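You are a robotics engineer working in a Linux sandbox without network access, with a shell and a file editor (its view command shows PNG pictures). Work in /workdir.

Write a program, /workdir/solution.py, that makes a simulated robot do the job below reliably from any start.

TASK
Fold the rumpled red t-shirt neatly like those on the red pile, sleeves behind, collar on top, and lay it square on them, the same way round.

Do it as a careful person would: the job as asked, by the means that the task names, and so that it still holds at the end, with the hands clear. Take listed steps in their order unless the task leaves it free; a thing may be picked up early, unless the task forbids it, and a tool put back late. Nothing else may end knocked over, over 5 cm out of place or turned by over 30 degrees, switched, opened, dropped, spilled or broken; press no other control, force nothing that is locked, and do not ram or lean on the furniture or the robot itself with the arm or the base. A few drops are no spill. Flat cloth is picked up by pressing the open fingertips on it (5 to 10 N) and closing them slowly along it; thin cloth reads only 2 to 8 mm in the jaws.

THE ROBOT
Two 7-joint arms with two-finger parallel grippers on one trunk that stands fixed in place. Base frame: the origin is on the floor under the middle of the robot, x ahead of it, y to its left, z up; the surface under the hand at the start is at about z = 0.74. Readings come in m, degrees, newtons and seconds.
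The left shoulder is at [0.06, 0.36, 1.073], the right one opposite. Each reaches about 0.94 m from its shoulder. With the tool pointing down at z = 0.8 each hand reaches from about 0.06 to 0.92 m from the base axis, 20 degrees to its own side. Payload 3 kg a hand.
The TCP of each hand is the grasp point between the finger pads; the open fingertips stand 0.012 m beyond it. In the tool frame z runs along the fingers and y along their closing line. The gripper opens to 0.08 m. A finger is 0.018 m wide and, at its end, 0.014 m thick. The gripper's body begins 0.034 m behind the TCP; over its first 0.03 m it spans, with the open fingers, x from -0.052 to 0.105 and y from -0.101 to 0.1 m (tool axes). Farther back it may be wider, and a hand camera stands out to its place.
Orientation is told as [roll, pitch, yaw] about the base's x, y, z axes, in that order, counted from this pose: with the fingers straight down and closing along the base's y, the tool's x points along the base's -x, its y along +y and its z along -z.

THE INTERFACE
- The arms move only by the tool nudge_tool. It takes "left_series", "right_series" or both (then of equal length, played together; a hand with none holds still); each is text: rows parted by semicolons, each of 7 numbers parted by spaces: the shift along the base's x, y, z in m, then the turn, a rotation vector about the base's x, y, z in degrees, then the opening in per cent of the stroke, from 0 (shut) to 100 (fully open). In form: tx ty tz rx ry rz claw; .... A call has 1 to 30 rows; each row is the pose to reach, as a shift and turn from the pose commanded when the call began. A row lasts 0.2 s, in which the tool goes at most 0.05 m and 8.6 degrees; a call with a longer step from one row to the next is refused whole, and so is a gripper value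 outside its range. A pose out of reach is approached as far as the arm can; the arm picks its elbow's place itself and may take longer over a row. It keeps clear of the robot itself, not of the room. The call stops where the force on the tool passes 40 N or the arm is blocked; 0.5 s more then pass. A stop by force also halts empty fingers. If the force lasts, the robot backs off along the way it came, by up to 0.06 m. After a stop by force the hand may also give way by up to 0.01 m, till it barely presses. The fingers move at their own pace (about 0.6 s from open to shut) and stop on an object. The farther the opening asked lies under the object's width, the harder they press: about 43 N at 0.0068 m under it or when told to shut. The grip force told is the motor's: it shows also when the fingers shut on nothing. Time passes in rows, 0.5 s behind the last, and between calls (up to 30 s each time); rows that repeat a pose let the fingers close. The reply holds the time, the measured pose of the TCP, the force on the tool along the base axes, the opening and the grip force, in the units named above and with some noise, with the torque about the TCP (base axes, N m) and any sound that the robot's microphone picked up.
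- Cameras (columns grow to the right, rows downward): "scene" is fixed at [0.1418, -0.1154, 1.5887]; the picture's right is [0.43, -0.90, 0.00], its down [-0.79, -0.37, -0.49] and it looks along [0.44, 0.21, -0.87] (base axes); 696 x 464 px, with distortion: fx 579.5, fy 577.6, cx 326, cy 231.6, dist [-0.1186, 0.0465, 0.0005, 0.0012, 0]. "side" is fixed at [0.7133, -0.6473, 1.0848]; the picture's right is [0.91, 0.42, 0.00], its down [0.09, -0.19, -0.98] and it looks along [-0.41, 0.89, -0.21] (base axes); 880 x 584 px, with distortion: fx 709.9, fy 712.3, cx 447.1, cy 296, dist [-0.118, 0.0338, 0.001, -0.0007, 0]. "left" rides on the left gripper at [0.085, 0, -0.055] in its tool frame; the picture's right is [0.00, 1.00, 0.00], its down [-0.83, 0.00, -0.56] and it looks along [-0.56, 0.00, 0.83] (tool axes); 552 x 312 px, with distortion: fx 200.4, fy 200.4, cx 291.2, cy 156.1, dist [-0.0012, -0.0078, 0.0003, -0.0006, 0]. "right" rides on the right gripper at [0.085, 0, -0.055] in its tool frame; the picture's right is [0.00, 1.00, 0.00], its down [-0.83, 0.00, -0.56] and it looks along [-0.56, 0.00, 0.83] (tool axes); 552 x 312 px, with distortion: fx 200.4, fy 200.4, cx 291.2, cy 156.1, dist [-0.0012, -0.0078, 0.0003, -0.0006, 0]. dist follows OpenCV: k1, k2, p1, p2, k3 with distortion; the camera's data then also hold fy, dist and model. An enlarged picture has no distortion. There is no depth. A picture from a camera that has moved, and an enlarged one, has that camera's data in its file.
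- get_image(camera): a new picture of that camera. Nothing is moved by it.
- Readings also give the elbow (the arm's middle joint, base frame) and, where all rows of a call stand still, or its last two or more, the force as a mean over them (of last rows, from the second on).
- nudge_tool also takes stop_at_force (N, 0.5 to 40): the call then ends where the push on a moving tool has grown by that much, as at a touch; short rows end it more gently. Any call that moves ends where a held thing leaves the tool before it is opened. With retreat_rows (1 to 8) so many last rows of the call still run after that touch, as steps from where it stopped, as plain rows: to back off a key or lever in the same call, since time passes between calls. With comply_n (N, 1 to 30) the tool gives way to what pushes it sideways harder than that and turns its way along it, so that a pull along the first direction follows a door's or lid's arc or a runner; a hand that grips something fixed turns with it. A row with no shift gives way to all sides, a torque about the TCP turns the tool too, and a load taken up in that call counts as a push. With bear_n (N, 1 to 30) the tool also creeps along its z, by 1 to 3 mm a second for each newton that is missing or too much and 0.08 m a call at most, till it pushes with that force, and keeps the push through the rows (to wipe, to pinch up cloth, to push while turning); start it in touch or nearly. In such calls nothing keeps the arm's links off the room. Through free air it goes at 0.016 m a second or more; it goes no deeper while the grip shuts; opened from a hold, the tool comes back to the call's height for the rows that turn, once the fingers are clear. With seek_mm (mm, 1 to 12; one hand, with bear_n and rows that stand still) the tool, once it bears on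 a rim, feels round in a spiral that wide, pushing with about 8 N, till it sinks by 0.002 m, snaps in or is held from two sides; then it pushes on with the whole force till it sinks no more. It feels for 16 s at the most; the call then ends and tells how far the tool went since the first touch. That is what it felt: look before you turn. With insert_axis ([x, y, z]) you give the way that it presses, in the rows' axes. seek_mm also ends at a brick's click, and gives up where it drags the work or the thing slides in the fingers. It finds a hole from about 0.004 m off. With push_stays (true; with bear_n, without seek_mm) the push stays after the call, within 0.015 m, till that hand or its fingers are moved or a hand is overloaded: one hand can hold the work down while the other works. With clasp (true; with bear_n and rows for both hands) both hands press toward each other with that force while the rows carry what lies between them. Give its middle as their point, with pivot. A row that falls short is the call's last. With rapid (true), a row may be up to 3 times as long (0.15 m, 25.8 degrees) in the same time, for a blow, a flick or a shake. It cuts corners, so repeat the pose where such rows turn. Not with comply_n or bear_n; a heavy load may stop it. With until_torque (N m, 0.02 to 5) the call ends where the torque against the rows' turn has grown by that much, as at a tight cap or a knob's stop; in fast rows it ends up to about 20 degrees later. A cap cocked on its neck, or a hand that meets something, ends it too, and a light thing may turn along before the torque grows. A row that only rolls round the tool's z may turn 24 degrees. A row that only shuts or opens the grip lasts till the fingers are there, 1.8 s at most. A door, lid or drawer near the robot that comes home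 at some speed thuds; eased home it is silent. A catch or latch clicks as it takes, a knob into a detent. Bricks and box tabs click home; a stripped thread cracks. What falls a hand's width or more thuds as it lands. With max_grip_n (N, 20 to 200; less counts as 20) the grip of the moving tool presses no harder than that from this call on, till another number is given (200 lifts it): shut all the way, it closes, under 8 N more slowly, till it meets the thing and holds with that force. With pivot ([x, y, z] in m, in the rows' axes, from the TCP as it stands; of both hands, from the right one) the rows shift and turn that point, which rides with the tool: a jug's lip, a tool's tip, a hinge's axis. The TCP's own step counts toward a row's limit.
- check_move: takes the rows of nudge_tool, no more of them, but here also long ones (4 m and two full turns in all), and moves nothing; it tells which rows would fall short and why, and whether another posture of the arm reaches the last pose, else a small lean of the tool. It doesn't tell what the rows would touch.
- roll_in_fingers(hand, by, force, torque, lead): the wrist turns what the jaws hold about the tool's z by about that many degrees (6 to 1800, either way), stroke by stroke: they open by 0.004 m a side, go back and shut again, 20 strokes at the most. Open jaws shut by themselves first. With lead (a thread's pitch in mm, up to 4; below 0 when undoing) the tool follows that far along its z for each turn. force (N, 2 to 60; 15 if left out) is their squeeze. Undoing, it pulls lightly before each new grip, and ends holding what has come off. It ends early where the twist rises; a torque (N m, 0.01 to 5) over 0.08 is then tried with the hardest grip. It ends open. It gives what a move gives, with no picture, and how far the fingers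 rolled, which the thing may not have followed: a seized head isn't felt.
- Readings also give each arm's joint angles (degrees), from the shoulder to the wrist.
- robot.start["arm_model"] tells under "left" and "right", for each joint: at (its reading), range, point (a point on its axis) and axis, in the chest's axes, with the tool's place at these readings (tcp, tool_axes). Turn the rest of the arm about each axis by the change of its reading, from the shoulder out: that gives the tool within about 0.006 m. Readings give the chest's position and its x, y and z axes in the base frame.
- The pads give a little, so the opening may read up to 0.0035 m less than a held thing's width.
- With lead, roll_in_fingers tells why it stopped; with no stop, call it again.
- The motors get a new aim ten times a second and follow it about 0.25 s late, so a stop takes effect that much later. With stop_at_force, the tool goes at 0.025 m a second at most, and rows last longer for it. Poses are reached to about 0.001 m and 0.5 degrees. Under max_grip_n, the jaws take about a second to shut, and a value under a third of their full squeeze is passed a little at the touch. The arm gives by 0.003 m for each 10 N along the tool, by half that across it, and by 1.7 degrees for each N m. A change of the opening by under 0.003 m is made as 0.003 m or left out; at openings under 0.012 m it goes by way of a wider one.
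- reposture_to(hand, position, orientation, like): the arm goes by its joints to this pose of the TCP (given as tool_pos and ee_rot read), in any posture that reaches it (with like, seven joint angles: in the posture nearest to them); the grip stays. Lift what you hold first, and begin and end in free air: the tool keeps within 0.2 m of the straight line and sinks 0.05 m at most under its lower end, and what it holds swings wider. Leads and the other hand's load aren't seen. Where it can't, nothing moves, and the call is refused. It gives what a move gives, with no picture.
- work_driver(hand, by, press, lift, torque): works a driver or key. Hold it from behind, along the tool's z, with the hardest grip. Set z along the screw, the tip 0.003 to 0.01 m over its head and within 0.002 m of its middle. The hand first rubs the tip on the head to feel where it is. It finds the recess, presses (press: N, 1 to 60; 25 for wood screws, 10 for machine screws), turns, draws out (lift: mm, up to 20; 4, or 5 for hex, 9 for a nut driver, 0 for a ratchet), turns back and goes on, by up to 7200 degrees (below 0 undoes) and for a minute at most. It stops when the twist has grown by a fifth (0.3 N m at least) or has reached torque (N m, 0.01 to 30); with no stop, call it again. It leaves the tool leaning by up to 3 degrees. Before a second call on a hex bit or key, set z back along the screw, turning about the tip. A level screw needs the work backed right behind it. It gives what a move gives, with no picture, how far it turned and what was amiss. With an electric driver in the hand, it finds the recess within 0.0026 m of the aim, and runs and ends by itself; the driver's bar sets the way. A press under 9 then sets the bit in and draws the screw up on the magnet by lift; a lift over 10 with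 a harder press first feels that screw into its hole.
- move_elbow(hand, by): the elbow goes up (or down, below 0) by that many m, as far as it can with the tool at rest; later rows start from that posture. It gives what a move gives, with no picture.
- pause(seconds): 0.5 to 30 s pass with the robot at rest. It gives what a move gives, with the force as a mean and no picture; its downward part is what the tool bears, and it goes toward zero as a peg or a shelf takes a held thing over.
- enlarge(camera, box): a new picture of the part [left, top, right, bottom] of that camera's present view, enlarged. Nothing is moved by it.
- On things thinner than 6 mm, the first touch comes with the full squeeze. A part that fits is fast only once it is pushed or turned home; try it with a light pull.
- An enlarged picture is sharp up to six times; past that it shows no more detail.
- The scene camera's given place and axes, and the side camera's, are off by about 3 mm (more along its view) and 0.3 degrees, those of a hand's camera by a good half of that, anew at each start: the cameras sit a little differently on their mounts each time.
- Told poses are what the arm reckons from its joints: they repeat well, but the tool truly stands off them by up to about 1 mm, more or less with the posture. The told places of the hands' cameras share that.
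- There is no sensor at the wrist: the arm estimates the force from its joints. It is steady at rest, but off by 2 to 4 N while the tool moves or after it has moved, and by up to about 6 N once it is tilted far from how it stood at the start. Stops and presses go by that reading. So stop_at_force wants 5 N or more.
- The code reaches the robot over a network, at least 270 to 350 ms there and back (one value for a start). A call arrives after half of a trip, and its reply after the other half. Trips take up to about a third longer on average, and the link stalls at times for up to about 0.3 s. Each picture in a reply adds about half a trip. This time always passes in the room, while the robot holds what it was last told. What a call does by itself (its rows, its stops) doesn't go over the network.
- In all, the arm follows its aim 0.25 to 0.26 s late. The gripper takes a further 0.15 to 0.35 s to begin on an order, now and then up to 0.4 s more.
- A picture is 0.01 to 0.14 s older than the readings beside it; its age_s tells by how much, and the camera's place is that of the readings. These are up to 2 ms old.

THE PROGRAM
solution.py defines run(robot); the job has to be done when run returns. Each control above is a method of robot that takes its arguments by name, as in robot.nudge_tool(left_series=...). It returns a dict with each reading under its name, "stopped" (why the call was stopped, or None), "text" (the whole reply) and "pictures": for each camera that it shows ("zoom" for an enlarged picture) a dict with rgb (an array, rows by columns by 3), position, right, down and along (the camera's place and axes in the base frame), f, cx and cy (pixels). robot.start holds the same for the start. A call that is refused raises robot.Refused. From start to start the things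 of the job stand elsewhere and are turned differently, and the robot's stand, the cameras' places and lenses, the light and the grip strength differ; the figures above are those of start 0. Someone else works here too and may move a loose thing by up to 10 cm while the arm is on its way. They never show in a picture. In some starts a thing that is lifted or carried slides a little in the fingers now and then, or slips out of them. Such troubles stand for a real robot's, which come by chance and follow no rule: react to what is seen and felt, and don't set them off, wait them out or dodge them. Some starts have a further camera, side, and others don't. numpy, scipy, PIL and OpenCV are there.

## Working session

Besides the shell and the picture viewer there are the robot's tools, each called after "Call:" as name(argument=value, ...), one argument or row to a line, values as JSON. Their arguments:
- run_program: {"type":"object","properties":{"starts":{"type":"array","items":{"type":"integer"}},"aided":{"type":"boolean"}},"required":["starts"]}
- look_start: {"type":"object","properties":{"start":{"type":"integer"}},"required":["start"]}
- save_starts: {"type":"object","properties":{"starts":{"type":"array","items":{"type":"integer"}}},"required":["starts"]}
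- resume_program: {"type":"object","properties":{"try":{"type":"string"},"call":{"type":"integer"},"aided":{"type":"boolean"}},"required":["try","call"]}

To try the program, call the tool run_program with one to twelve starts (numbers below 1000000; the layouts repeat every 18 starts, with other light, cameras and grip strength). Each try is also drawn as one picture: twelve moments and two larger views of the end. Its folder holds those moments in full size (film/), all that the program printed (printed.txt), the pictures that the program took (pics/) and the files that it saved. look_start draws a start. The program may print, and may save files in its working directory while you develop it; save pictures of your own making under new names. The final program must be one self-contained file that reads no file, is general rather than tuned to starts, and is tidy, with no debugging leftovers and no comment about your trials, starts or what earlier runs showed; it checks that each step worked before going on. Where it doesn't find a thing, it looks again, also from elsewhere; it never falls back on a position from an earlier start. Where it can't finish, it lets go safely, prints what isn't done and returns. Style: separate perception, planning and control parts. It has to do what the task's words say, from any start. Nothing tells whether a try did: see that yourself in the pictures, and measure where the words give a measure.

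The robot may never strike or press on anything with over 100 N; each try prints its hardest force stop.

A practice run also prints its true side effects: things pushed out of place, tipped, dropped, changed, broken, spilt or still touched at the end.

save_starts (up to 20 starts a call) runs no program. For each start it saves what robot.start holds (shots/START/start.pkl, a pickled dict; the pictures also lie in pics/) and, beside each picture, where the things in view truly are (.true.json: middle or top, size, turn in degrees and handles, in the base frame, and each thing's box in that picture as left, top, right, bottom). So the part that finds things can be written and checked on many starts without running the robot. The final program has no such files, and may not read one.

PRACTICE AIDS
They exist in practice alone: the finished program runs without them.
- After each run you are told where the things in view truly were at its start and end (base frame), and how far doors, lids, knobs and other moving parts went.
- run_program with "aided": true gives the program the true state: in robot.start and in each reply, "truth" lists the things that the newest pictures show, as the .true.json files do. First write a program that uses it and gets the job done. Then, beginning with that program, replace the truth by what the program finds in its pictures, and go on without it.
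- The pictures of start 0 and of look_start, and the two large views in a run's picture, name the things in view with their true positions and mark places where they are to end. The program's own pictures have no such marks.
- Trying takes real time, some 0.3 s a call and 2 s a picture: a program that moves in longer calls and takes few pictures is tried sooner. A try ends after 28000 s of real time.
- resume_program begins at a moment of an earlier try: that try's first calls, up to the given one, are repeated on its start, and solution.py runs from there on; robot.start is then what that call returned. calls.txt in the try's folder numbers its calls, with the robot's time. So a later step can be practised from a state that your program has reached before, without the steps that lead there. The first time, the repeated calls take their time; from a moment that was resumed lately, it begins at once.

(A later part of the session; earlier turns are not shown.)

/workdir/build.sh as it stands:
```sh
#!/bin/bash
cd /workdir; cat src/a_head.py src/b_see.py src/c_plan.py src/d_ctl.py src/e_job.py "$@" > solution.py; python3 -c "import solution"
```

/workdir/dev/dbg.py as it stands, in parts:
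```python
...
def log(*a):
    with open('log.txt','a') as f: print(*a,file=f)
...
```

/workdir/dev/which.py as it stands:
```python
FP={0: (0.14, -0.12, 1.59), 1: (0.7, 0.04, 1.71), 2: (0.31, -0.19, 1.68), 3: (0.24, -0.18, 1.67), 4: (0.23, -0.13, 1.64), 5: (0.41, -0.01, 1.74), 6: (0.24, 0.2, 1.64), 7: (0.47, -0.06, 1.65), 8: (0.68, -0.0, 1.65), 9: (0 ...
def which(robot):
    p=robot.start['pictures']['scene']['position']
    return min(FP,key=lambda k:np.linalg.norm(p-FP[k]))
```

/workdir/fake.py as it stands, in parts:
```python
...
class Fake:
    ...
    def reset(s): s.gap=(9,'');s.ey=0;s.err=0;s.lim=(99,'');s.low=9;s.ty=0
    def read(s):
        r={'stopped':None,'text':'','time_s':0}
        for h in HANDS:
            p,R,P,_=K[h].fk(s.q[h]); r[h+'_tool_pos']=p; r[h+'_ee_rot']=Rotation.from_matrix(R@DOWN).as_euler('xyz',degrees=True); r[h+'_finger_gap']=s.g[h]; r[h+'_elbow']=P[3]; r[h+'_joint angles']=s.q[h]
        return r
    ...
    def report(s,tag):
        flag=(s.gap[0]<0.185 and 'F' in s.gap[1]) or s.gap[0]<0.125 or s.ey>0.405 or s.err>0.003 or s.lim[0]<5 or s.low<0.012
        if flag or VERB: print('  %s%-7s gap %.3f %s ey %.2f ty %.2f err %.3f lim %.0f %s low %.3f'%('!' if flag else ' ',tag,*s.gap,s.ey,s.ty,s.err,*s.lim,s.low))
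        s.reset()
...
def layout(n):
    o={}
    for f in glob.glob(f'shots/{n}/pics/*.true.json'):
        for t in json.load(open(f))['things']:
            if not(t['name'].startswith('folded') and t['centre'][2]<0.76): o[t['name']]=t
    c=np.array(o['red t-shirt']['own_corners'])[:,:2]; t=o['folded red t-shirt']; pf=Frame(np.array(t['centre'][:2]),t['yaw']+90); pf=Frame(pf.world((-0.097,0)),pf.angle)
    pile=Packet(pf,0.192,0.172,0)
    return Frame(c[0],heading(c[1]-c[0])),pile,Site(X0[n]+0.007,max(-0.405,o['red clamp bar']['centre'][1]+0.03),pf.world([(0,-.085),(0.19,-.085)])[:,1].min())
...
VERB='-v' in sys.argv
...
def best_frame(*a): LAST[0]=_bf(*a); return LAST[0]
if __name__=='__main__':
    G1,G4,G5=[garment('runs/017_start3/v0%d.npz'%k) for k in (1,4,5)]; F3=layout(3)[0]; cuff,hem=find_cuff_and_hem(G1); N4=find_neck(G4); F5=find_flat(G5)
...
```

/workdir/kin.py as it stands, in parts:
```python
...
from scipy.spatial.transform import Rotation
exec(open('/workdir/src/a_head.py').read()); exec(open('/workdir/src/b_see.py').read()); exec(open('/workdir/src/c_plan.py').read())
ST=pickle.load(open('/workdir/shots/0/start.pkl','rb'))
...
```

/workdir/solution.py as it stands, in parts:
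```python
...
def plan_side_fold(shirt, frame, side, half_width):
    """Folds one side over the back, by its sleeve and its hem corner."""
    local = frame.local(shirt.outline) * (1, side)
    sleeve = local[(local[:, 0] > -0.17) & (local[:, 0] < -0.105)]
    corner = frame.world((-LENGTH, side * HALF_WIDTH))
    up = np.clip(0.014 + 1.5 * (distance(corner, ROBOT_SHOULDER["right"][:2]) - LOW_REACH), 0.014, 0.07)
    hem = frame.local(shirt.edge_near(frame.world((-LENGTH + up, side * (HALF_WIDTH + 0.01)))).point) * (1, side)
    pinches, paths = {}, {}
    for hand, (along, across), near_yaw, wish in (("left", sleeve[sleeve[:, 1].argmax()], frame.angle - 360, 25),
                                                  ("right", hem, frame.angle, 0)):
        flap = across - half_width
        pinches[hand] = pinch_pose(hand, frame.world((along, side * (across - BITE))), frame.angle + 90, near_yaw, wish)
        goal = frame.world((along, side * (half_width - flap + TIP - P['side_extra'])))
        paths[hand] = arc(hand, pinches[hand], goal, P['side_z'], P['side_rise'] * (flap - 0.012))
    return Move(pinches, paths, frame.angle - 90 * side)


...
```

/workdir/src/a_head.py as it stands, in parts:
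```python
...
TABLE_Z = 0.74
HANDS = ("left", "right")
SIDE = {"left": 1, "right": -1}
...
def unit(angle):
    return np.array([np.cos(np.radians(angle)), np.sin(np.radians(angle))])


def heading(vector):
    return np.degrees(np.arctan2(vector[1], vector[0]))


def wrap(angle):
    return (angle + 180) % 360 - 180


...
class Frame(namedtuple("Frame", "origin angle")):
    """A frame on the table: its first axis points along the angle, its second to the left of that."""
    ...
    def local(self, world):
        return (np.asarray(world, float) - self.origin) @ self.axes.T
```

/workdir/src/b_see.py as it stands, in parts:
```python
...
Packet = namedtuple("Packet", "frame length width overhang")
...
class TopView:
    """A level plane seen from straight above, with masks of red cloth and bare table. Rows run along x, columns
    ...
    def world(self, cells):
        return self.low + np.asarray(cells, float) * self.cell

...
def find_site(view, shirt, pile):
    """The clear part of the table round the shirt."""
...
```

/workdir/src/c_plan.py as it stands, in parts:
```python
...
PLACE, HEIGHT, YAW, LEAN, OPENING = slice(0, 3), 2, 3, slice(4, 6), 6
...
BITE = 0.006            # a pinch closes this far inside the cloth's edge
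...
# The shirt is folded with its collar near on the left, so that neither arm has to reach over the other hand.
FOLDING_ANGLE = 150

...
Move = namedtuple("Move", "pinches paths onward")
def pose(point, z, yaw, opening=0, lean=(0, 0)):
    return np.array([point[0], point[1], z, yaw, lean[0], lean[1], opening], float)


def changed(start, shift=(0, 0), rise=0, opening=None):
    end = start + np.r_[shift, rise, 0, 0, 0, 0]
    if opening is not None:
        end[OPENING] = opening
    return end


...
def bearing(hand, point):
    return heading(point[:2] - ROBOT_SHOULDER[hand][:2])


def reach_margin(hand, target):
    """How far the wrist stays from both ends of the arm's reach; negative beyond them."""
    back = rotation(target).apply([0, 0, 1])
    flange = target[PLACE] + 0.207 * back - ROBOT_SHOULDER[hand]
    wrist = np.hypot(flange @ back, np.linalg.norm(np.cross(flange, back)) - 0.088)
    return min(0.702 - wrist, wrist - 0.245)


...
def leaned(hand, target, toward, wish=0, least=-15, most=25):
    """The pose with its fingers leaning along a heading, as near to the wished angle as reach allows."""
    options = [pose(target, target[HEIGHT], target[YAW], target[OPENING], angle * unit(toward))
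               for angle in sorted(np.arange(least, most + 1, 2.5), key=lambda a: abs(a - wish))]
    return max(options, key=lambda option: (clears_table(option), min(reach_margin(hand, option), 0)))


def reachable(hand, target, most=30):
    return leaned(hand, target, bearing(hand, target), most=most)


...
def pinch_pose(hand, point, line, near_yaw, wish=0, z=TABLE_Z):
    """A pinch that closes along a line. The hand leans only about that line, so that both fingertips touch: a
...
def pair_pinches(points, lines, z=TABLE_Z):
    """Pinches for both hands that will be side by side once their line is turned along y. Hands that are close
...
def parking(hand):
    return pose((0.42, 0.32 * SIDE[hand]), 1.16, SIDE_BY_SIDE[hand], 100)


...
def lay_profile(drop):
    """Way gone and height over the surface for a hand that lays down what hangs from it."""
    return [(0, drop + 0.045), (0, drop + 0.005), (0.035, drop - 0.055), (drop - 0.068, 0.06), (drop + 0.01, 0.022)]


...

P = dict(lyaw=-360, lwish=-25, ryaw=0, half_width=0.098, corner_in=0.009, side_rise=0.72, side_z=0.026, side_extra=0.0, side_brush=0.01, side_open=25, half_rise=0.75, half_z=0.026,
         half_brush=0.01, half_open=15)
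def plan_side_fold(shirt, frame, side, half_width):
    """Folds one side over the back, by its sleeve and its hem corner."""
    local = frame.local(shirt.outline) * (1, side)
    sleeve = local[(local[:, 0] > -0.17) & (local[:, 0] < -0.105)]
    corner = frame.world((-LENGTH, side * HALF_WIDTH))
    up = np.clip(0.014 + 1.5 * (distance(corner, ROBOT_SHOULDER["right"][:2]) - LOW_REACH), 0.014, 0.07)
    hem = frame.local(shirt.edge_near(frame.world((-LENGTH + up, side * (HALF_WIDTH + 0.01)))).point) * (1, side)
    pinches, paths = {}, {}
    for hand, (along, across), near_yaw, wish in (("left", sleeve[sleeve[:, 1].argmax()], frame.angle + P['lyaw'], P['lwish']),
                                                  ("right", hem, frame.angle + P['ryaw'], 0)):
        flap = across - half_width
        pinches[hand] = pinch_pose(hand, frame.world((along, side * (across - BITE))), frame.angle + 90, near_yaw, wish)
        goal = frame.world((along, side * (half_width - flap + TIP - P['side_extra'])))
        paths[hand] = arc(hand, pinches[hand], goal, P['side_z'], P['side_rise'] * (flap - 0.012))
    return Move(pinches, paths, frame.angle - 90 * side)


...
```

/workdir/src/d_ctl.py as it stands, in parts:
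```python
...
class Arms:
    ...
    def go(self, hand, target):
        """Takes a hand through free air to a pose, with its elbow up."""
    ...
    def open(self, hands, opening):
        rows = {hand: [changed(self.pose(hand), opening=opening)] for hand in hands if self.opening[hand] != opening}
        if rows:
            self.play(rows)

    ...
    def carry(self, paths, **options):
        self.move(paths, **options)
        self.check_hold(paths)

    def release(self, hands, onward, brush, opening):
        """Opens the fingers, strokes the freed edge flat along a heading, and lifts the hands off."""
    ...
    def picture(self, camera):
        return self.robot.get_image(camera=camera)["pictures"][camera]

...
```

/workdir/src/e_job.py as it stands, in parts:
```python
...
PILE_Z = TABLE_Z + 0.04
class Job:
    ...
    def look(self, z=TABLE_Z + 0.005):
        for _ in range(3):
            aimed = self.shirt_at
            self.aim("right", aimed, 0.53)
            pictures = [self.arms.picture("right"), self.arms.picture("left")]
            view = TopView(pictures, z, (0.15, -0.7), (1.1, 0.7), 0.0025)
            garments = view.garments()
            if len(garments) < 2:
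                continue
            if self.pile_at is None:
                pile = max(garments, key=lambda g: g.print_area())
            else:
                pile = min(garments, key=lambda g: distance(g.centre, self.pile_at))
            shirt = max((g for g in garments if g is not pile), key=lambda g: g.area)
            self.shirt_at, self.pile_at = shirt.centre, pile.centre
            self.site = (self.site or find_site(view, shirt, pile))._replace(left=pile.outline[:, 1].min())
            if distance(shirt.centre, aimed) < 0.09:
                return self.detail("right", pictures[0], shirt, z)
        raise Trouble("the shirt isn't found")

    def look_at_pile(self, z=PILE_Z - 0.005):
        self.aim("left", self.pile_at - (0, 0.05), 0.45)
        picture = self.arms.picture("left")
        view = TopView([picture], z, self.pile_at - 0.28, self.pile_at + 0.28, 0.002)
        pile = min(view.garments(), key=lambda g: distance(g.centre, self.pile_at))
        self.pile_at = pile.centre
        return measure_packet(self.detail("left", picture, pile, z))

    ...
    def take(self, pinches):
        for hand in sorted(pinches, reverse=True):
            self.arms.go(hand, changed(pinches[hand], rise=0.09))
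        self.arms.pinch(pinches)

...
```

```bash
cd /workdir && python3 - <<'E'
p='src/c_plan.py'; s=open(p).read()
s=s.replace("FOLDING_ANGLE = 150","FOLDING_ANGLE = 135").replace("lyaw=-360, lwish=-25, ryaw=0, ","")
s=s.replace("""frame.angle + P['lyaw'], P['lwish']),""","""frame.angle - 180, 15),""").replace("frame.angle + P['ryaw'], 0)","frame.angle, 0)")
s+='''
def within_reach(hand, target, most):
    """The pose, leaned and if need be drawn towards the hand's shoulder until the arm reaches it."""
    outward = unit(bearing(hand, target))
    for back in np.arange(0, 0.25, 0.005):
        option = leaned(hand, changed(target, -back * outward), heading(outward), least=-25, most=most)
        if reach_margin(hand, option) >= 0:
            break
    return option


def plan_transfer(packet, pile, pile_z):
    """Hangs the packet by the corners of its fold and lays it on the pile, collar end first."""
    across = packet.width / 2 - 0.012
    points = {hand: packet.frame.world((BITE, SIDE[hand] * across)) for hand in HANDS}
    pinches = pair_pinches(points, dict.fromkeys(HANDS, packet.frame.angle), TABLE_Z + 0.008)
    profile = lay_profile(packet.length - 0.02)
    last = (pile.length - packet.length) / 2 + 0.016
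    paths = {hand: [changed(pinches[hand], way * unit(packet.frame.angle), rise, 0)
                    for way, rise in ((0.01, 0.04), (0.05, 0.13), (0.09, 0.25))] for hand in HANDS}
    for way, height in profile:
        places = {hand: pile.frame.world((last + profile[-1][0] - way, SIDE[hand] * across)) for hand in HANDS}
        right = within_reach("right", pose(places["right"], pile_z + height + 0.01, 90 + pile.frame.angle), 65)
        left = right[:2] + 2 * across * unit(heading(places["left"] - right[:2]))
        paths["right"].append(right)
        paths["left"].append(within_reach("left", pose(left, right[HEIGHT], heading(left - right[:2]) - 180), 30))
    return Move(pinches, paths, pile.frame.angle + 180)

'''
open(p,'w').write(s)
p='src/e_job.py'; s=open(p).read()
s=s.replace("0.083","P['half_width']")
s=s.replace("""            self.site = (self.site or find_site(view, shirt, pile))._replace(left=pile.outline[:, 1].min())
""","""            if self.site is None:
                self.arms.go("right", parking("right"))
                wide = TopView([self.arms.picture("right"), *pictures], z, (0.15, -0.7), (1.1, 0.7), 0.0025)
                self.site = find_site(wide, shirt, pile)
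                continue
            self.site = self.site._replace(left=pile.outline[:, 1].min())
""")
s=s.replace("for _ in range(3):\n            aimed","for _ in range(4):\n            aimed")
open(p,'w').write(s)
E
cat > dev/x20.py <<'E'

def snap(job): job.arms.picture('side' if 'side' in job.arms.robot.start['pictures'] and job.arms.robot.start['pictures'] else 'scene')
def tr_two(job,packet,pile,kind):
    arms=job.arms; m=plan_transfer(packet,pile,PILE_Z); job.take(m.pinches)
    arms.carry({h:p[:4] for h,p in m.paths.items()},way=0.025,settle=4); snap(job)
    arms.carry({h:p[4:] for h,p in m.paths.items()},way=0.02)
    arms.release(HANDS,m.onward,0.008,30)
def tr_drag(job,packet,pile,kind,hi=0.075):
    arms=job.arms; arms.go('right',pose((0.52,-0.25),0.95,90,100,(0,25)))
    loc={'corner':(0.010,packet.width/2-0.010),'side':(packet.length*0.45,packet.width/2-0.006)}[kind]; lead={'corner':138,'side':90}[kind]
    p0=packet.frame.world(loc); p1=pile.frame.world(loc); turn=wrap(pile.frame.angle-packet.frame.angle)
    pin=pinch_pose('left',p0,packet.frame.angle+lead,-turn/2,z=TABLE_Z+0.008)
    job.take({'left':pin})
    d=unit(pile.frame.angle+lead); via=p1-0.29*d
    P_=lambda p,z,f:reachable('left',pose(p,TABLE_Z+z,pin[YAW]+turn*f))
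    arms.carry({'left':[P_(p0,0.03,0),P_(via,0.04,1),P_(p1-(0.24 if kind=='corner' else 0.19)*d,hi,1),P_(p1-0.13*d,hi,1)]},way=0.02); arms.picture('right')
    arms.carry({'left':[P_(p1-0.03*d,hi,1),P_(p1,0.07,1)]},way=0.015); arms.picture('right')
    arms.release(['left'],pile.frame.angle+lead,0.008,30)
def tr_hang(job,packet,pile,kind):
    global PINCH_OPENING
    arms=job.arms; turn=wrap(pile.frame.angle-packet.frame.angle); arms.go('right',pose((0.52,-0.25),0.95,90,100,(0,25)))
    PINCH_OPENING={'across':42,'along':70,'deep':80}[kind]
    p0=packet.frame.world(({'across':BITE,'along':0.012,'deep':0.02}[kind],0))
    pin=pinch_pose('left',p0,packet.frame.angle+(90 if kind=='along' else 0),-80-turn/2,z=TABLE_Z+0.008)
    job.take({'left':pin})
    drop=packet.length-0.02
    prof=[(0,drop+0.04),(0,drop+0.005),(0.03,drop-0.04),(drop-0.05,0.06),(drop+0.005,0.03)]
    path=[reachable('left',pose(pile.frame.world((0.02+prof[-1][0]-w,0)),PILE_Z+h,pin[YAW]+turn),50) for w,h in prof]
    up=changed(arms.pose('left'),0.08*unit(packet.frame.angle)); up[HEIGHT]=path[0][HEIGHT]
    arms.carry({'left':[up,path[0]]},way=0.025,settle=4); arms.picture('right'); snap(job)
    arms.carry({'left':path[1:]},way=0.02); arms.picture('right')
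    arms.release(['left'],pile.frame.angle+180,0.008,70 if kind=='along' else 40)
E6=dict(side_extra=0.006); E12=dict(side_extra=0.012,half_width=0.101)
VAR={0:(E6,tr_two,''),5:(E12,tr_two,''),11:({},tr_two,''),6:(E6,tr_two,''),9:(E6,tr_two,''),7:(E6,tr_hang,'across'),
     4:(E6,tr_drag,'corner'),2:(E12,tr_drag,'corner'),3:({},tr_hang,'deep'),16:(E6,tr_hang,'across'),14:(E12,tr_drag,'side'),15:(E6,tr_two,'')}
def run(robot):
    p,f,k=VAR[which(robot)]; P.update(p); job=Job(robot); job.packet=None; job.run()
    if job.packet:
        try:
            pile=job.look_at_pile()
            f(job,job.packet,pile,k); job.look_at_pile(PILE_Z+0.01)
        except Exception as e: log('EXC',_tb.format_exc()[-900:]); print('EXC',repr(e)[:150])
E
cat > /tmp/r.py <<'E'
import sys
src=open('/workdir/fake.py').read().split("if __name__")[0]; exec(src); VERB=True
for n in range(18):
    F,pile,site=layout(n); r=Fake(n); job=Job(r); arms=job.arms
    pk=Packet(Frame(np.array([site.near+0.09+0.135,site.left-0.14-0.135]),-45),0.19,0.175,0)
    m=plan_transfer(pk,pile,PILE_Z); arms.go('right',parking('right')); arms.go('left',parking('left')); r.reset(); job.take(m.pinches); arms.carry(m.paths,way=0.025); arms.release(HANDS,m.onward,0.008,30)
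    print(n,end=''); r.report('tr'); 
    if n in(6,7,9,15): print(np.round([np.r_[pile.frame.local(p[:2]),p[2:6]] for h in HANDS for p in m.paths[h][4::3]],3))
E
python3 /tmp/r.py
```

```text
0   tr      gap 0.151 HH ey 0.37 ty 0.46 err 0.000 lim 24 r4 low 0.032
1   tr      gap 0.154 HH ey 0.38 ty 0.59 err 0.000 lim 22 l4 low 0.032
2  !tr      gap 0.127 FW ey 0.37 ty 0.52 err 0.000 lim 23 r4 low 0.032
3  !tr      gap 0.141 FW ey 0.39 ty 0.58 err 0.000 lim 6 l4 low 0.032
4  !tr      gap 0.092 FW ey 0.38 ty 0.60 err 0.000 lim 19 r4 low 0.032
5  !tr      gap 0.112 FW ey 0.38 ty 0.59 err 0.000 lim 15 l4 low 0.032
6   tr      gap 0.151 HH ey 0.38 ty 0.60 err 0.000 lim 14 l4 low 0.032
[[ 1.9700e-01  7.0000e-02  9.6500e-01 -6.4257e+01  0.0000e+00  0.0000e+00]
 [ 1.7000e-02  7.6000e-02  8.1200e-01 -5.9000e+01  0.0000e+00  0.0000e+00]
 [ 1.8300e-01 -8.0000e-02  9.6500e-01  1.2100e+02  3.6456e+01  4.1182e+01]
 [ 1.7000e-02 -7.6000e-02  8.1200e-01  1.2100e+02  0.0000e+00  0.0000e+00]]
7  !tr      gap 0.156 HH ey 0.37 ty 0.52 err 0.163 lim -66 l4 low 0.015
[[ 1.25000e-01 -2.50000e-02  9.65000e-01 -1.09511e+02  0.00000e+00
   0.00000e+00]
 [ 8.00000e-03  4.40000e-02  8.12000e-01 -8.91550e+01  0.00000e+00
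   0.00000e+00]
 [ 3.80000e-02 -1.48000e-01  9.65000e-01  1.06000e+02  4.37820e+01
   3.72750e+01]
 [-3.10000e-02 -1.02000e-01  8.12000e-01  1.06000e+02  2.65270e+01
   2.65060e+01]]
8   tr      gap 0.145 HH ey 0.39 ty 0.50 err 0.000 lim 6 l4 low 0.032
9   tr      gap 0.169 HH ey 0.37 ty 0.59 err 0.000 lim 24 r2 low 0.019
[[ 1.4900e-01  7.0000e-03  9.6500e-01 -9.4805e+01  0.0000e+00  0.0000e+00]
 [ 1.7000e-02  7.4000e-02  8.1200e-01 -6.1754e+01  0.0000e+00  0.0000e+00]
 [ 6.3000e-02 -1.1700e-01  9.6500e-01  1.2000e+02  3.3973e+01  3.6685e+01]
 [ 1.2000e-02 -7.7000e-02  8.1200e-01  1.2000e+02  2.3780e+01  2.8996e+01]]
10  !tr      gap 0.131 FW ey 0.39 ty 0.59 err 0.000 lim 13 l4 low 0.032
11  !tr      gap 0.128 FW ey 0.39 ty 0.58 err 0.000 lim 12 l4 low 0.032
12  !tr      gap 0.122 FW ey 0.40 ty 0.62 err 0.000 lim 9 l4 low 0.032
13   tr      gap 0.152 HH ey 0.38 ty 0.61 err 0.000 lim 17 l4 low 0.032
14   tr      gap 0.151 WW ey 0.39 ty 0.54 err 0.000 lim 6 l4 low 0.032
15  !tr      gap 0.147 FW ey 0.39 ty 0.51 err 0.000 lim 6 l4 low 0.032
[[ 1.9700e-01  7.6000e-02  9.6500e-01 -9.9000e+01  0.0000e+00  0.0000e+00]
 [ 1.7000e-02  7.6000e-02  8.1200e-01 -9.9000e+01 -1.2425e+01 -1.3660e+00]
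 [ 1.9700e-01 -7.6000e-02  9.6500e-01  8.1000e+01  0.0000e+00  0.0000e+00]
 [ 1.7000e-02 -7.6000e-02  8.1200e-01  8.1000e+01  0.0000e+00  0.0000e+00]]
16  !tr      gap 0.142 HH ey 0.37 ty 0.43 err 0.022 lim -121 l4 low 0.032
17  !tr      gap 0.134 WW ey 0.37 ty 0.54 err 0.010 lim -108 l4 low 0.032
```

```bash
cd /workdir && python3 - <<'E'
p='src/c_plan.py'; s=open(p).read()
s=s.replace('''def within_reach(hand, target, most):''','''def within_reach(hand, target, most, wish=0):''')
s=s.replace("heading(outward), least=-25, most=most)","heading(outward), wish, -25, most)")
s=s.replace("90 + pile.frame.angle), 65)","90 + pile.frame.angle), 65, 35)")
open(p,'w').write(s)
s=open('dev/x20.py').read()
a=s.index('VAR='); b=s.index('def run')
s=s[:a]+'''VAR={0:(E6,tr_two,''),2:(E12,tr_two,''),8:({},tr_two,''),6:(E6,tr_hang,'deep'),9:(E6,tr_hang,'along'),7:(E6,tr_hang,'across'),
     4:(E6,tr_drag,'corner'),5:(E12,tr_drag,'corner'),11:({},tr_drag,'side'),16:(E6,tr_hang,'across'),14:(E12,tr_drag,'side'),17:(E6,tr_drag,'corner')}
'''+s[b:]
open('dev/x20.py','w').write(s)
E
python3 /tmp/r.py | grep tr; ./build.sh dev/dbg.py dev/which.py dev/x20.py
```

```text
0   tr      gap 0.167 HH ey 0.37 ty 0.46 err 0.000 lim 24 r4 low 0.017
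1   tr      gap 0.172 HH ey 0.38 ty 0.59 err 0.000 lim 22 l4 low 0.018
2   tr      gap 0.177 HH ey 0.37 ty 0.52 err 0.000 lim 23 r4 low 0.029
3   tr      gap 0.169 HH ey 0.39 ty 0.58 err 0.000 lim 6 l4 low 0.023
4   tr      gap 0.177 HH ey 0.38 ty 0.60 err 0.000 lim 19 r4 low 0.030
5   tr      gap 0.177 HH ey 0.38 ty 0.59 err 0.000 lim 15 l4 low 0.032
6   tr      gap 0.159 HH ey 0.38 ty 0.60 err 0.000 lim 14 l4 low 0.024
7  !tr      gap 0.156 HH ey 0.37 ty 0.52 err 0.163 lim -66 l4 low 0.015
8   tr      gap 0.161 HH ey 0.39 ty 0.50 err 0.000 lim 6 l4 low 0.017
9   tr      gap 0.169 HH ey 0.37 ty 0.59 err 0.000 lim 24 r2 low 0.019
10   tr      gap 0.172 HH ey 0.39 ty 0.59 err 0.000 lim 13 l4 low 0.023
11   tr      gap 0.174 HH ey 0.39 ty 0.58 err 0.000 lim 12 l4 low 0.026
12   tr      gap 0.172 HH ey 0.40 ty 0.62 err 0.000 lim 9 l4 low 0.025
13   tr      gap 0.169 HH ey 0.38 ty 0.61 err 0.000 lim 17 l4 low 0.022
14   tr      gap 0.165 HH ey 0.39 ty 0.54 err 0.000 lim 6 l4 low 0.018
15   tr      gap 0.173 HH ey 0.39 ty 0.51 err 0.000 lim 6 l4 low 0.027
16  !tr      gap 0.161 HH ey 0.37 ty 0.43 err 0.022 lim -121 l4 low 0.017
17  !tr      gap 0.174 FH ey 0.37 ty 0.54 err 0.010 lim -108 l4 low 0.031
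```

Call:
run_program(
  starts=[0,2,8,6,9,7,4,5,11,16,14,17],
)

```text
start 0: the program ran to its end; ended at 73 s after 36 calls; force stops 0; side effects: none; picture: runs/020_start0/film.png
truly, at the start (base frame, m): red t-shirt middle [0.508, -0.002, 0.756], its own corners (two of the hem, then the upper outer ends) [[0.432, -0.047, 0.742], [0.603, -0.126, 0.752], [0.59, -0.022, 0.749], [0.538, 0.106, 0.741]], the middle of its top edge [0.59, -0.051, 0.747], 36% lying open; folded red t-shirt middle [0.606, 0.269, 0.77], turned -88.0 degrees; folded red t-shirt middle [0.612, 0.274, 0.75], turned -90.0 degrees; red clamp bar middle [0.522, -0.497, 0.758], turned 0.0 degrees; bar rest middle [0.522, -0.525, 0.746], turned -90.0 degrees
truly, at the end (base frame, m): red t-shirt middle [0.624, -0.064, 0.749], its own corners (two of the hem, then the upper outer ends) [[0.756, -0.197, 0.744], [0.563, -0.239, 0.749], [0.443, -0.119, 0.741], [0.756, 0.117, 0.749]], the middle of its top edge [0.556, 0.052, 0.742], 77% lying open; red clamp bar middle [0.522, -0.497, 0.758], turned 0.0 degrees; folded red t-shirt middle [0.606, 0.269, 0.77], turned -88.0 degrees; cork strip middle [0.522, -0.553, 0.755], turned 0.0 degrees
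EXC Trouble('the left arm finds no way: it found no way there; nothing moved')

start 2: the program ran to its end; ended at 211 s after 98 calls; force stops 0; side effects: dyed tee is still touched; picture: runs/020_start2/film.png
truly, at the start (base frame, m): red t-shirt middle [0.566, -0.026, 0.756], its own corners (two of the hem, then the upper outer ends) [[0.521, -0.103, 0.742], [0.709, -0.089, 0.752], [0.648, -0.004, 0.749], [0.54, 0.083, 0.741]], the middle of its top edge [0.662, -0.03, 0.747], 36% lying open; folded red t-shirt middle [0.608, 0.283, 0.77], turned -114.0 degrees; folded red t-shirt middle [0.611, 0.285, 0.75], turned -116.0 degrees; red clamp bar middle [0.522, -0.497, 0.758], turned 0.0 degrees; bar rest middle [0.522, -0.525, 0.746], turned -90.0 degrees; cork strip middle [0.522, -0.553, 0.755], turned 0.0 degrees
truly, at the end (base frame, m): red t-shirt middle [0.588, -0.15, 0.753], its own corners (two of the hem, then the upper outer ends) [[0.688, -0.145, 0.744], [0.558, -0.242, 0.751], [0.605, -0.195, 0.753], [0.575, -0.154, 0.756]], the middle of its top edge [0.645, -0.155, 0.781], 31% lying open; folded red t-shirt middle [0.608, 0.283, 0.77], turned -114.0 degrees; folded red t-shirt middle [0.611, 0.285, 0.75], turned -116.0 degrees
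EXC Trouble('the right hand holds no cloth')

start 8: the program ran to its end; ended at 219 s after 99 calls; force stops 0; side effects: dyed tee is still touched; picture: runs/020_start8/film.png
truly, at the start (base frame, m): red t-shirt middle [0.543, 0.038, 0.756], its own corners (two of the hem, then the upper outer ends) [[0.457, 0.015, 0.742], [0.601, -0.107, 0.752], [0.617, -0.003, 0.749], [0.601, 0.134, 0.741]], the middle of its top edge [0.608, -0.031, 0.747], 37% lying open; folded red t-shirt middle [0.467, 0.285, 0.77], turned -79.0 degrees; folded red t-shirt middle [0.472, 0.295, 0.75], turned -82.0 degrees; red clamp bar middle [0.472, -0.447, 0.758], turned 0.0 degrees; bar rest middle [0.472, -0.475, 0.746], turned -90.0 degrees; cork strip middle [0.472, -0.503, 0.755], turned 0.0 degrees
truly, at the end (base frame, m): red t-shirt middle [0.573, 0.241, 0.903], its own corners (two of the hem, then the upper outer ends) [[0.572, 0.313, 0.803], [0.573, 0.142, 0.802], [0.581, 0.176, 0.832], [0.553, 0.283, 0.881]], the middle of its top edge [0.585, 0.266, 0.819], 14% lying open; folded red t-shirt middle [0.467, 0.285, 0.77], turned -79.0 degrees; folded red t-shirt middle [0.472, 0.295, 0.75], turned -82.0 degrees
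EXC Trouble('a move was stopped: stopped in row 30 (left hand): the arm was blocked; the commanded pose is now the measured one')

start 6: the program ran to its end; ended at 190 s after 90 calls; force stops 0; side effects: none; picture: runs/020_start6/film.png
truly, at the start (base frame, m): red t-shirt middle [0.509, -0.001, 0.756], its own corners (two of the hem, then the upper outer ends) [[0.451, -0.068, 0.742], [0.639, -0.089, 0.752], [0.593, 0.006, 0.749], [0.503, 0.111, 0.741]], the middle of its top edge [0.602, -0.022, 0.747], 37% lying open; folded red t-shirt middle [0.554, 0.352, 0.77], turned -59.0 degrees; folded red t-shirt middle [0.554, 0.358, 0.75], turned -61.0 degrees; red clamp bar middle [0.472, -0.447, 0.758], turned 0.0 degrees; bar rest middle [0.472, -0.475, 0.746], turned -90.0 degrees; cork strip middle [0.472, -0.503, 0.755], turned 0.0 degrees
truly, at the end (base frame, m): red t-shirt middle [0.563, -0.096, 0.753], its own corners (two of the hem, then the upper outer ends) [[0.639, -0.136, 0.754], [0.584, -0.195, 0.75], [0.553, -0.108, 0.751], [0.616, -0.054, 0.749]], the middle of its top edge [0.629, -0.161, 0.748], 29% lying open; folded red t-shirt middle [0.554, 0.352, 0.77], turned -59.0 degrees; folded red t-shirt middle [0.554, 0.358, 0.75], turned -61.0 degrees

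start 9: the program ran to its end; ended at 174 s after 80 calls; force stops 0; side effects: dyed tee is still touched; picture: runs/020_start9/film.png
truly, at the start (base frame, m): red t-shirt middle [0.552, 0.112, 0.756], its own corners (two of the hem, then the upper outer ends) [[0.492, 0.047, 0.742], [0.679, 0.021, 0.752], [0.637, 0.117, 0.749], [0.549, 0.224, 0.741]], the middle of its top edge [0.645, 0.089, 0.747], 36% lying open; folded red t-shirt middle [0.653, 0.43, 0.77], turned -60.0 degrees; folded red t-shirt middle [0.654, 0.437, 0.75], turned -63.0 degrees; red clamp bar middle [0.572, -0.347, 0.758], turned 0.0 degrees; bar rest middle [0.572, -0.375, 0.746], turned -90.0 degrees; cork strip middle [0.572, -0.403, 0.755], turned 0.0 degrees
truly, at the end (base frame, m): red t-shirt middle [0.578, 0.037, 0.748], its own corners (two of the hem, then the upper outer ends) [[0.759, -0.024, 0.759], [0.679, -0.135, 0.752], [0.507, 0.064, 0.752], [0.522, 0.092, 0.757]], the middle of its top edge [0.451, 0.152, 0.742], 58% lying open; folded red t-shirt middle [0.653, 0.43, 0.77], turned -60.0 degrees; folded red t-shirt middle [0.654, 0.437, 0.75], turned -63.0 degrees
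EXC Trouble('the left hand holds no cloth')

start 7: the program ran to its end; ended at 131 s after 56 calls; force stops 0; side effects: dyed tee is still touched; picture: runs/020_start7/film.png
truly, at the start (base frame, m): red t-shirt middle [0.682, 0.0, 0.756], its own corners (two of the hem, then the upper outer ends) [[0.611, -0.052, 0.742], [0.79, -0.113, 0.752], [0.766, -0.01, 0.749], [0.7, 0.111, 0.741]], the middle of its top edge [0.769, -0.04, 0.747], 36% lying open; folded red t-shirt middle [0.777, 0.395, 0.77], turned -74.0 degrees; folded red t-shirt middle [0.781, 0.405, 0.75], turned -76.0 degrees; red clamp bar middle [0.672, -0.447, 0.758], turned 0.0 degrees; bar rest middle [0.672, -0.475, 0.746], turned -90.0 degrees; cork strip middle [0.672, -0.503, 0.755], turned 0.0 degrees
truly, at the end (base frame, m): red t-shirt middle [0.627, -0.028, 0.743], its own corners (two of the hem, then the upper outer ends) [[0.86, -0.071, 0.745], [0.67, -0.251, 0.741], [0.454, -0.116, 0.706], [0.717, 0.162, 0.741]], the middle of its top edge [0.503, 0.095, 0.742], 95% lying open; red clamp bar middle [0.672, -0.447, 0.758], turned 0.0 degrees; bar rest middle [0.672, -0.475, 0.746], turned -90.0 degrees; cork strip middle [0.672, -0.503, 0.755], turned 0.0 degrees; rake brush paddle middle [0.62, -0.68, 0.764], turned -90.0 degrees
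EXC Trouble('the left hand holds no cloth')

start 4: the program ran to its end; ended at 249 s after 115 calls; force stops 0; side effects: dyed tee is still touched; picture: runs/020_start4/film.png
truly, at the start (base frame, m): red t-shirt middle [0.504, 0.09, 0.756], its own corners (two of the hem, then the upper outer ends) [[0.42, 0.062, 0.742], [0.571, -0.052, 0.752], [0.581, 0.053, 0.749], [0.556, 0.189, 0.741]], the middle of its top edge [0.574, 0.025, 0.747], 36% lying open; folded red t-shirt middle [0.507, 0.34, 0.77], turned -127.0 degrees; folded red t-shirt middle [0.507, 0.344, 0.75], turned -130.0 degrees; red clamp bar middle [0.472, -0.397, 0.758], turned 0.0 degrees; bar rest middle [0.472, -0.425, 0.746], turned -90.0 degrees; cork strip middle [0.472, -0.453, 0.755], turned 0.0 degrees
truly, at the end (base frame, m): red t-shirt middle [0.557, -0.096, 0.751], its own corners (two of the hem, then the upper outer ends) [[0.659, -0.12, 0.75], [0.582, -0.196, 0.753], [0.546, -0.099, 0.745], [0.597, -0.081, 0.745]], the middle of its top edge [0.613, -0.16, 0.746], 32% lying open; red clamp bar middle [0.472, -0.397, 0.758], turned 0.0 degrees; bar rest middle [0.472, -0.425, 0.746], turned -90.0 degrees; folded red t-shirt middle [0.507, 0.344, 0.75], turned -129.0 degrees; folded red t-shirt middle [0.506, 0.342, 0.77], turned -127.0 degrees
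EXC Trouble('the left hand holds no cloth')

start 5: the program ran to its end; ended at 299 s after 138 calls; force stops 0; side effects: none; picture: runs/020_start5/film.png
truly, at the start (base frame, m): red t-shirt middle [0.579, 0.05, 0.756], its own corners (two of the hem, then the upper outer ends) [[0.513, -0.01, 0.742], [0.697, -0.051, 0.752], [0.663, 0.048, 0.749], [0.585, 0.162, 0.741]], the middle of its top edge [0.669, 0.019, 0.747], 36% lying open; folded red t-shirt middle [0.489, 0.354, 0.77], turned -112.0 degrees; folded red t-shirt middle [0.492, 0.356, 0.75], turned -115.0 degrees; red clamp bar middle [0.522, -0.447, 0.758], turned 0.0 degrees; bar rest middle [0.522, -0.475, 0.746], turned -90.0 degrees; cork strip middle [0.522, -0.503, 0.755], turned 0.0 degrees
truly, at the end (base frame, m): red t-shirt middle [0.493, 0.369, 0.79], its own corners (two of the hem, then the upper outer ends) [[0.592, 0.378, 0.786], [0.55, 0.273, 0.778], [0.493, 0.35, 0.786], [0.505, 0.375, 0.792]], the middle of its top edge [0.581, 0.359, 0.789], 30% lying open; folded red t-shirt middle [0.477, 0.388, 0.77], turned -113.0 degrees; folded red t-shirt middle [0.488, 0.366, 0.75], turned -115.0 degrees; red clamp bar middle [0.522, -0.447, 0.758], turned 0.0 degrees

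start 11: the program ran to its end; ended at 294 s after 133 calls; force stops 1, the hardest at 40 N; side effects: none; picture: runs/020_start11/film.png
truly, at the start (base frame, m): red t-shirt middle [0.505, 0.039, 0.756], its own corners (two of the hem, then the upper outer ends) [[0.441, -0.023, 0.742], [0.626, -0.06, 0.752], [0.589, 0.039, 0.749], [0.508, 0.151, 0.741]], the middle of its top edge [0.596, 0.01, 0.747], 37% lying open; red clamp bar middle [0.472, -0.497, 0.758], turned 0.0 degrees; folded red t-shirt middle [0.489, 0.362, 0.77], turned -101.0 degrees; bar rest middle [0.472, -0.525, 0.746], turned -90.0 degrees; folded red t-shirt middle [0.493, 0.365, 0.75], turned -103.0 degrees; cork strip middle [0.472, -0.553, 0.755], turned 0.0 degrees
truly, at the end (base frame, m): red t-shirt middle [0.463, 0.336, 0.778], its own corners (two of the hem, then the upper outer ends) [[0.514, 0.247, 0.755], [0.468, 0.212, 0.753], [0.443, 0.315, 0.77], [0.508, 0.358, 0.792]], the middle of its top edge [0.556, 0.333, 0.781], 29% lying open; folded red t-shirt middle [0.515, 0.438, 0.77], turned -117.0 degrees; folded red t-shirt middle [0.498, 0.399, 0.75], turned -112.0 degrees
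EXC Trouble('a move was stopped: stopped in row 6 (left hand): the force on the tool passed its limit at 40 N (the readings are from after the stop); the

start 16: the program ran to its end; ended at 238 s after 109 calls; force stops 0; side effects: none; picture: runs/020_start16/film.png
truly, at the start (base frame, m): red t-shirt middle [0.576, 0.01, 0.756], its own corners (two of the hem, then the upper outer ends) [[0.51, -0.049, 0.742], [0.693, -0.093, 0.752], [0.66, 0.007, 0.749], [0.584, 0.122, 0.741]], the middle of its top edge [0.666, -0.022, 0.747], 36% lying open; red clamp bar middle [0.522, -0.497, 0.758], turned 0.0 degrees; bar rest middle [0.522, -0.525, 0.746], turned -90.0 degrees; folded red t-shirt middle [0.462, 0.214, 0.77], turned -79.0 degrees; cork strip middle [0.522, -0.553, 0.755], turned 0.0 degrees; folded red t-shirt middle [0.466, 0.223, 0.75], turned -82.0 degrees
truly, at the end (base frame, m): red t-shirt middle [0.482, 0.209, 0.799], its own corners (two of the hem, then the upper outer ends) [[0.552, 0.156, 0.782], [0.56, 0.151, 0.787], [0.487, 0.235, 0.806], [0.565, 0.186, 0.782]], the middle of its top edge [0.559, 0.194, 0.805], 22% lying open; folded red t-shirt middle [0.461, 0.214, 0.77], turned -79.0 degrees; folded red t-shirt middle [0.466, 0.223, 0.75], turned -82.0 degrees

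start 14: the program ran to its end; ended at 242 s after 108 calls; force stops 0; side effects: none; picture: runs/020_start14/film.png
truly, at the start (base frame, m): red t-shirt middle [0.569, 0.0, 0.756], its own corners (two of the hem, then the upper outer ends) [[0.498, -0.053, 0.742], [0.678, -0.112, 0.752], [0.653, -0.01, 0.749], [0.586, 0.111, 0.741]], the middle of its top edge [0.656, -0.039, 0.747], 36% lying open; red clamp bar middle [0.522, -0.497, 0.758], turned 0.0 degrees; bar rest middle [0.522, -0.525, 0.746], turned -90.0 degrees; cork strip middle [0.522, -0.553, 0.755], turned 0.0 degrees; folded red t-shirt middle [0.458, 0.338, 0.77], turned -83.0 degrees; folded red t-shirt middle [0.463, 0.347, 0.75], turned -85.0 degrees
truly, at the end (base frame, m): red t-shirt middle [0.441, 0.337, 0.785], its own corners (two of the hem, then the upper outer ends) [[0.52, 0.381, 0.79], [0.518, 0.274, 0.766], [0.449, 0.311, 0.788], [0.441, 0.362, 0.786]], the middle of its top edge [0.534, 0.344, 0.786], 29% lying open; folded red t-shirt middle [0.456, 0.392, 0.77], turned -89.0 degrees; folded red t-shirt middle [0.461, 0.363, 0.75], turned -88.0 degrees

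start 17: the program ran to its end; ended at 112 s after 51 calls; force stops 0; side effects: none; picture: runs/020_start17/film.png
truly, at the start (base frame, m): red t-shirt middle [0.584, 0.048, 0.756], its own corners (two of the hem, then the upper outer ends) [[0.504, 0.008, 0.741], [0.669, -0.083, 0.752], [0.664, 0.022, 0.749], [0.621, 0.153, 0.741]], the middle of its top edge [0.662, -0.007, 0.747], 36% lying open; folded red t-shirt middle [0.519, 0.302, 0.77], turned -110.0 degrees; red clamp bar middle [0.572, -0.447, 0.758], turned 0.0 degrees; folded red t-shirt middle [0.522, 0.305, 0.75], turned -113.0 degrees; bar rest middle [0.572, -0.475, 0.746], turned -90.0 degrees; cork strip middle [0.572, -0.503, 0.755], turned 0.0 degrees
truly, at the end (base frame, m): red t-shirt middle [0.603, -0.048, 0.749], its own corners (two of the hem, then the upper outer ends) [[0.715, -0.205, 0.744], [0.557, -0.225, 0.744], [0.406, 0.007, 0.743], [0.757, 0.016, 0.741]], the middle of its top edge [0.559, 0.129, 0.745], 72% lying open; red clamp bar middle [0.572, -0.447, 0.758], turned 0.0 degrees; bar rest middle [0.572, -0.475, 0.746], turned -90.0 degrees; cork strip middle [0.572, -0.503, 0.755], turned 0.0 degrees; folded red t-shirt middle [0.519, 0.302, 0.77], turned -110.0 degrees; folded red t-shirt middle [0.522, 0.305, 0.75], turned -113.0 degrees
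EXC Trouble('the left arm finds no way: it found no way there; nothing moved')
```

```bash
cd /workdir && python3 vv.py 8 0.42 '020_start2:4-' '020_start8:4-' '020_start6:4-' '020_start9:4-' '020_start4:4-' '020_start5:4-' '020_start11:4-' '020_start16:4-' '020_start14:4-'
```

```text
(1629, 1506, 3)
```

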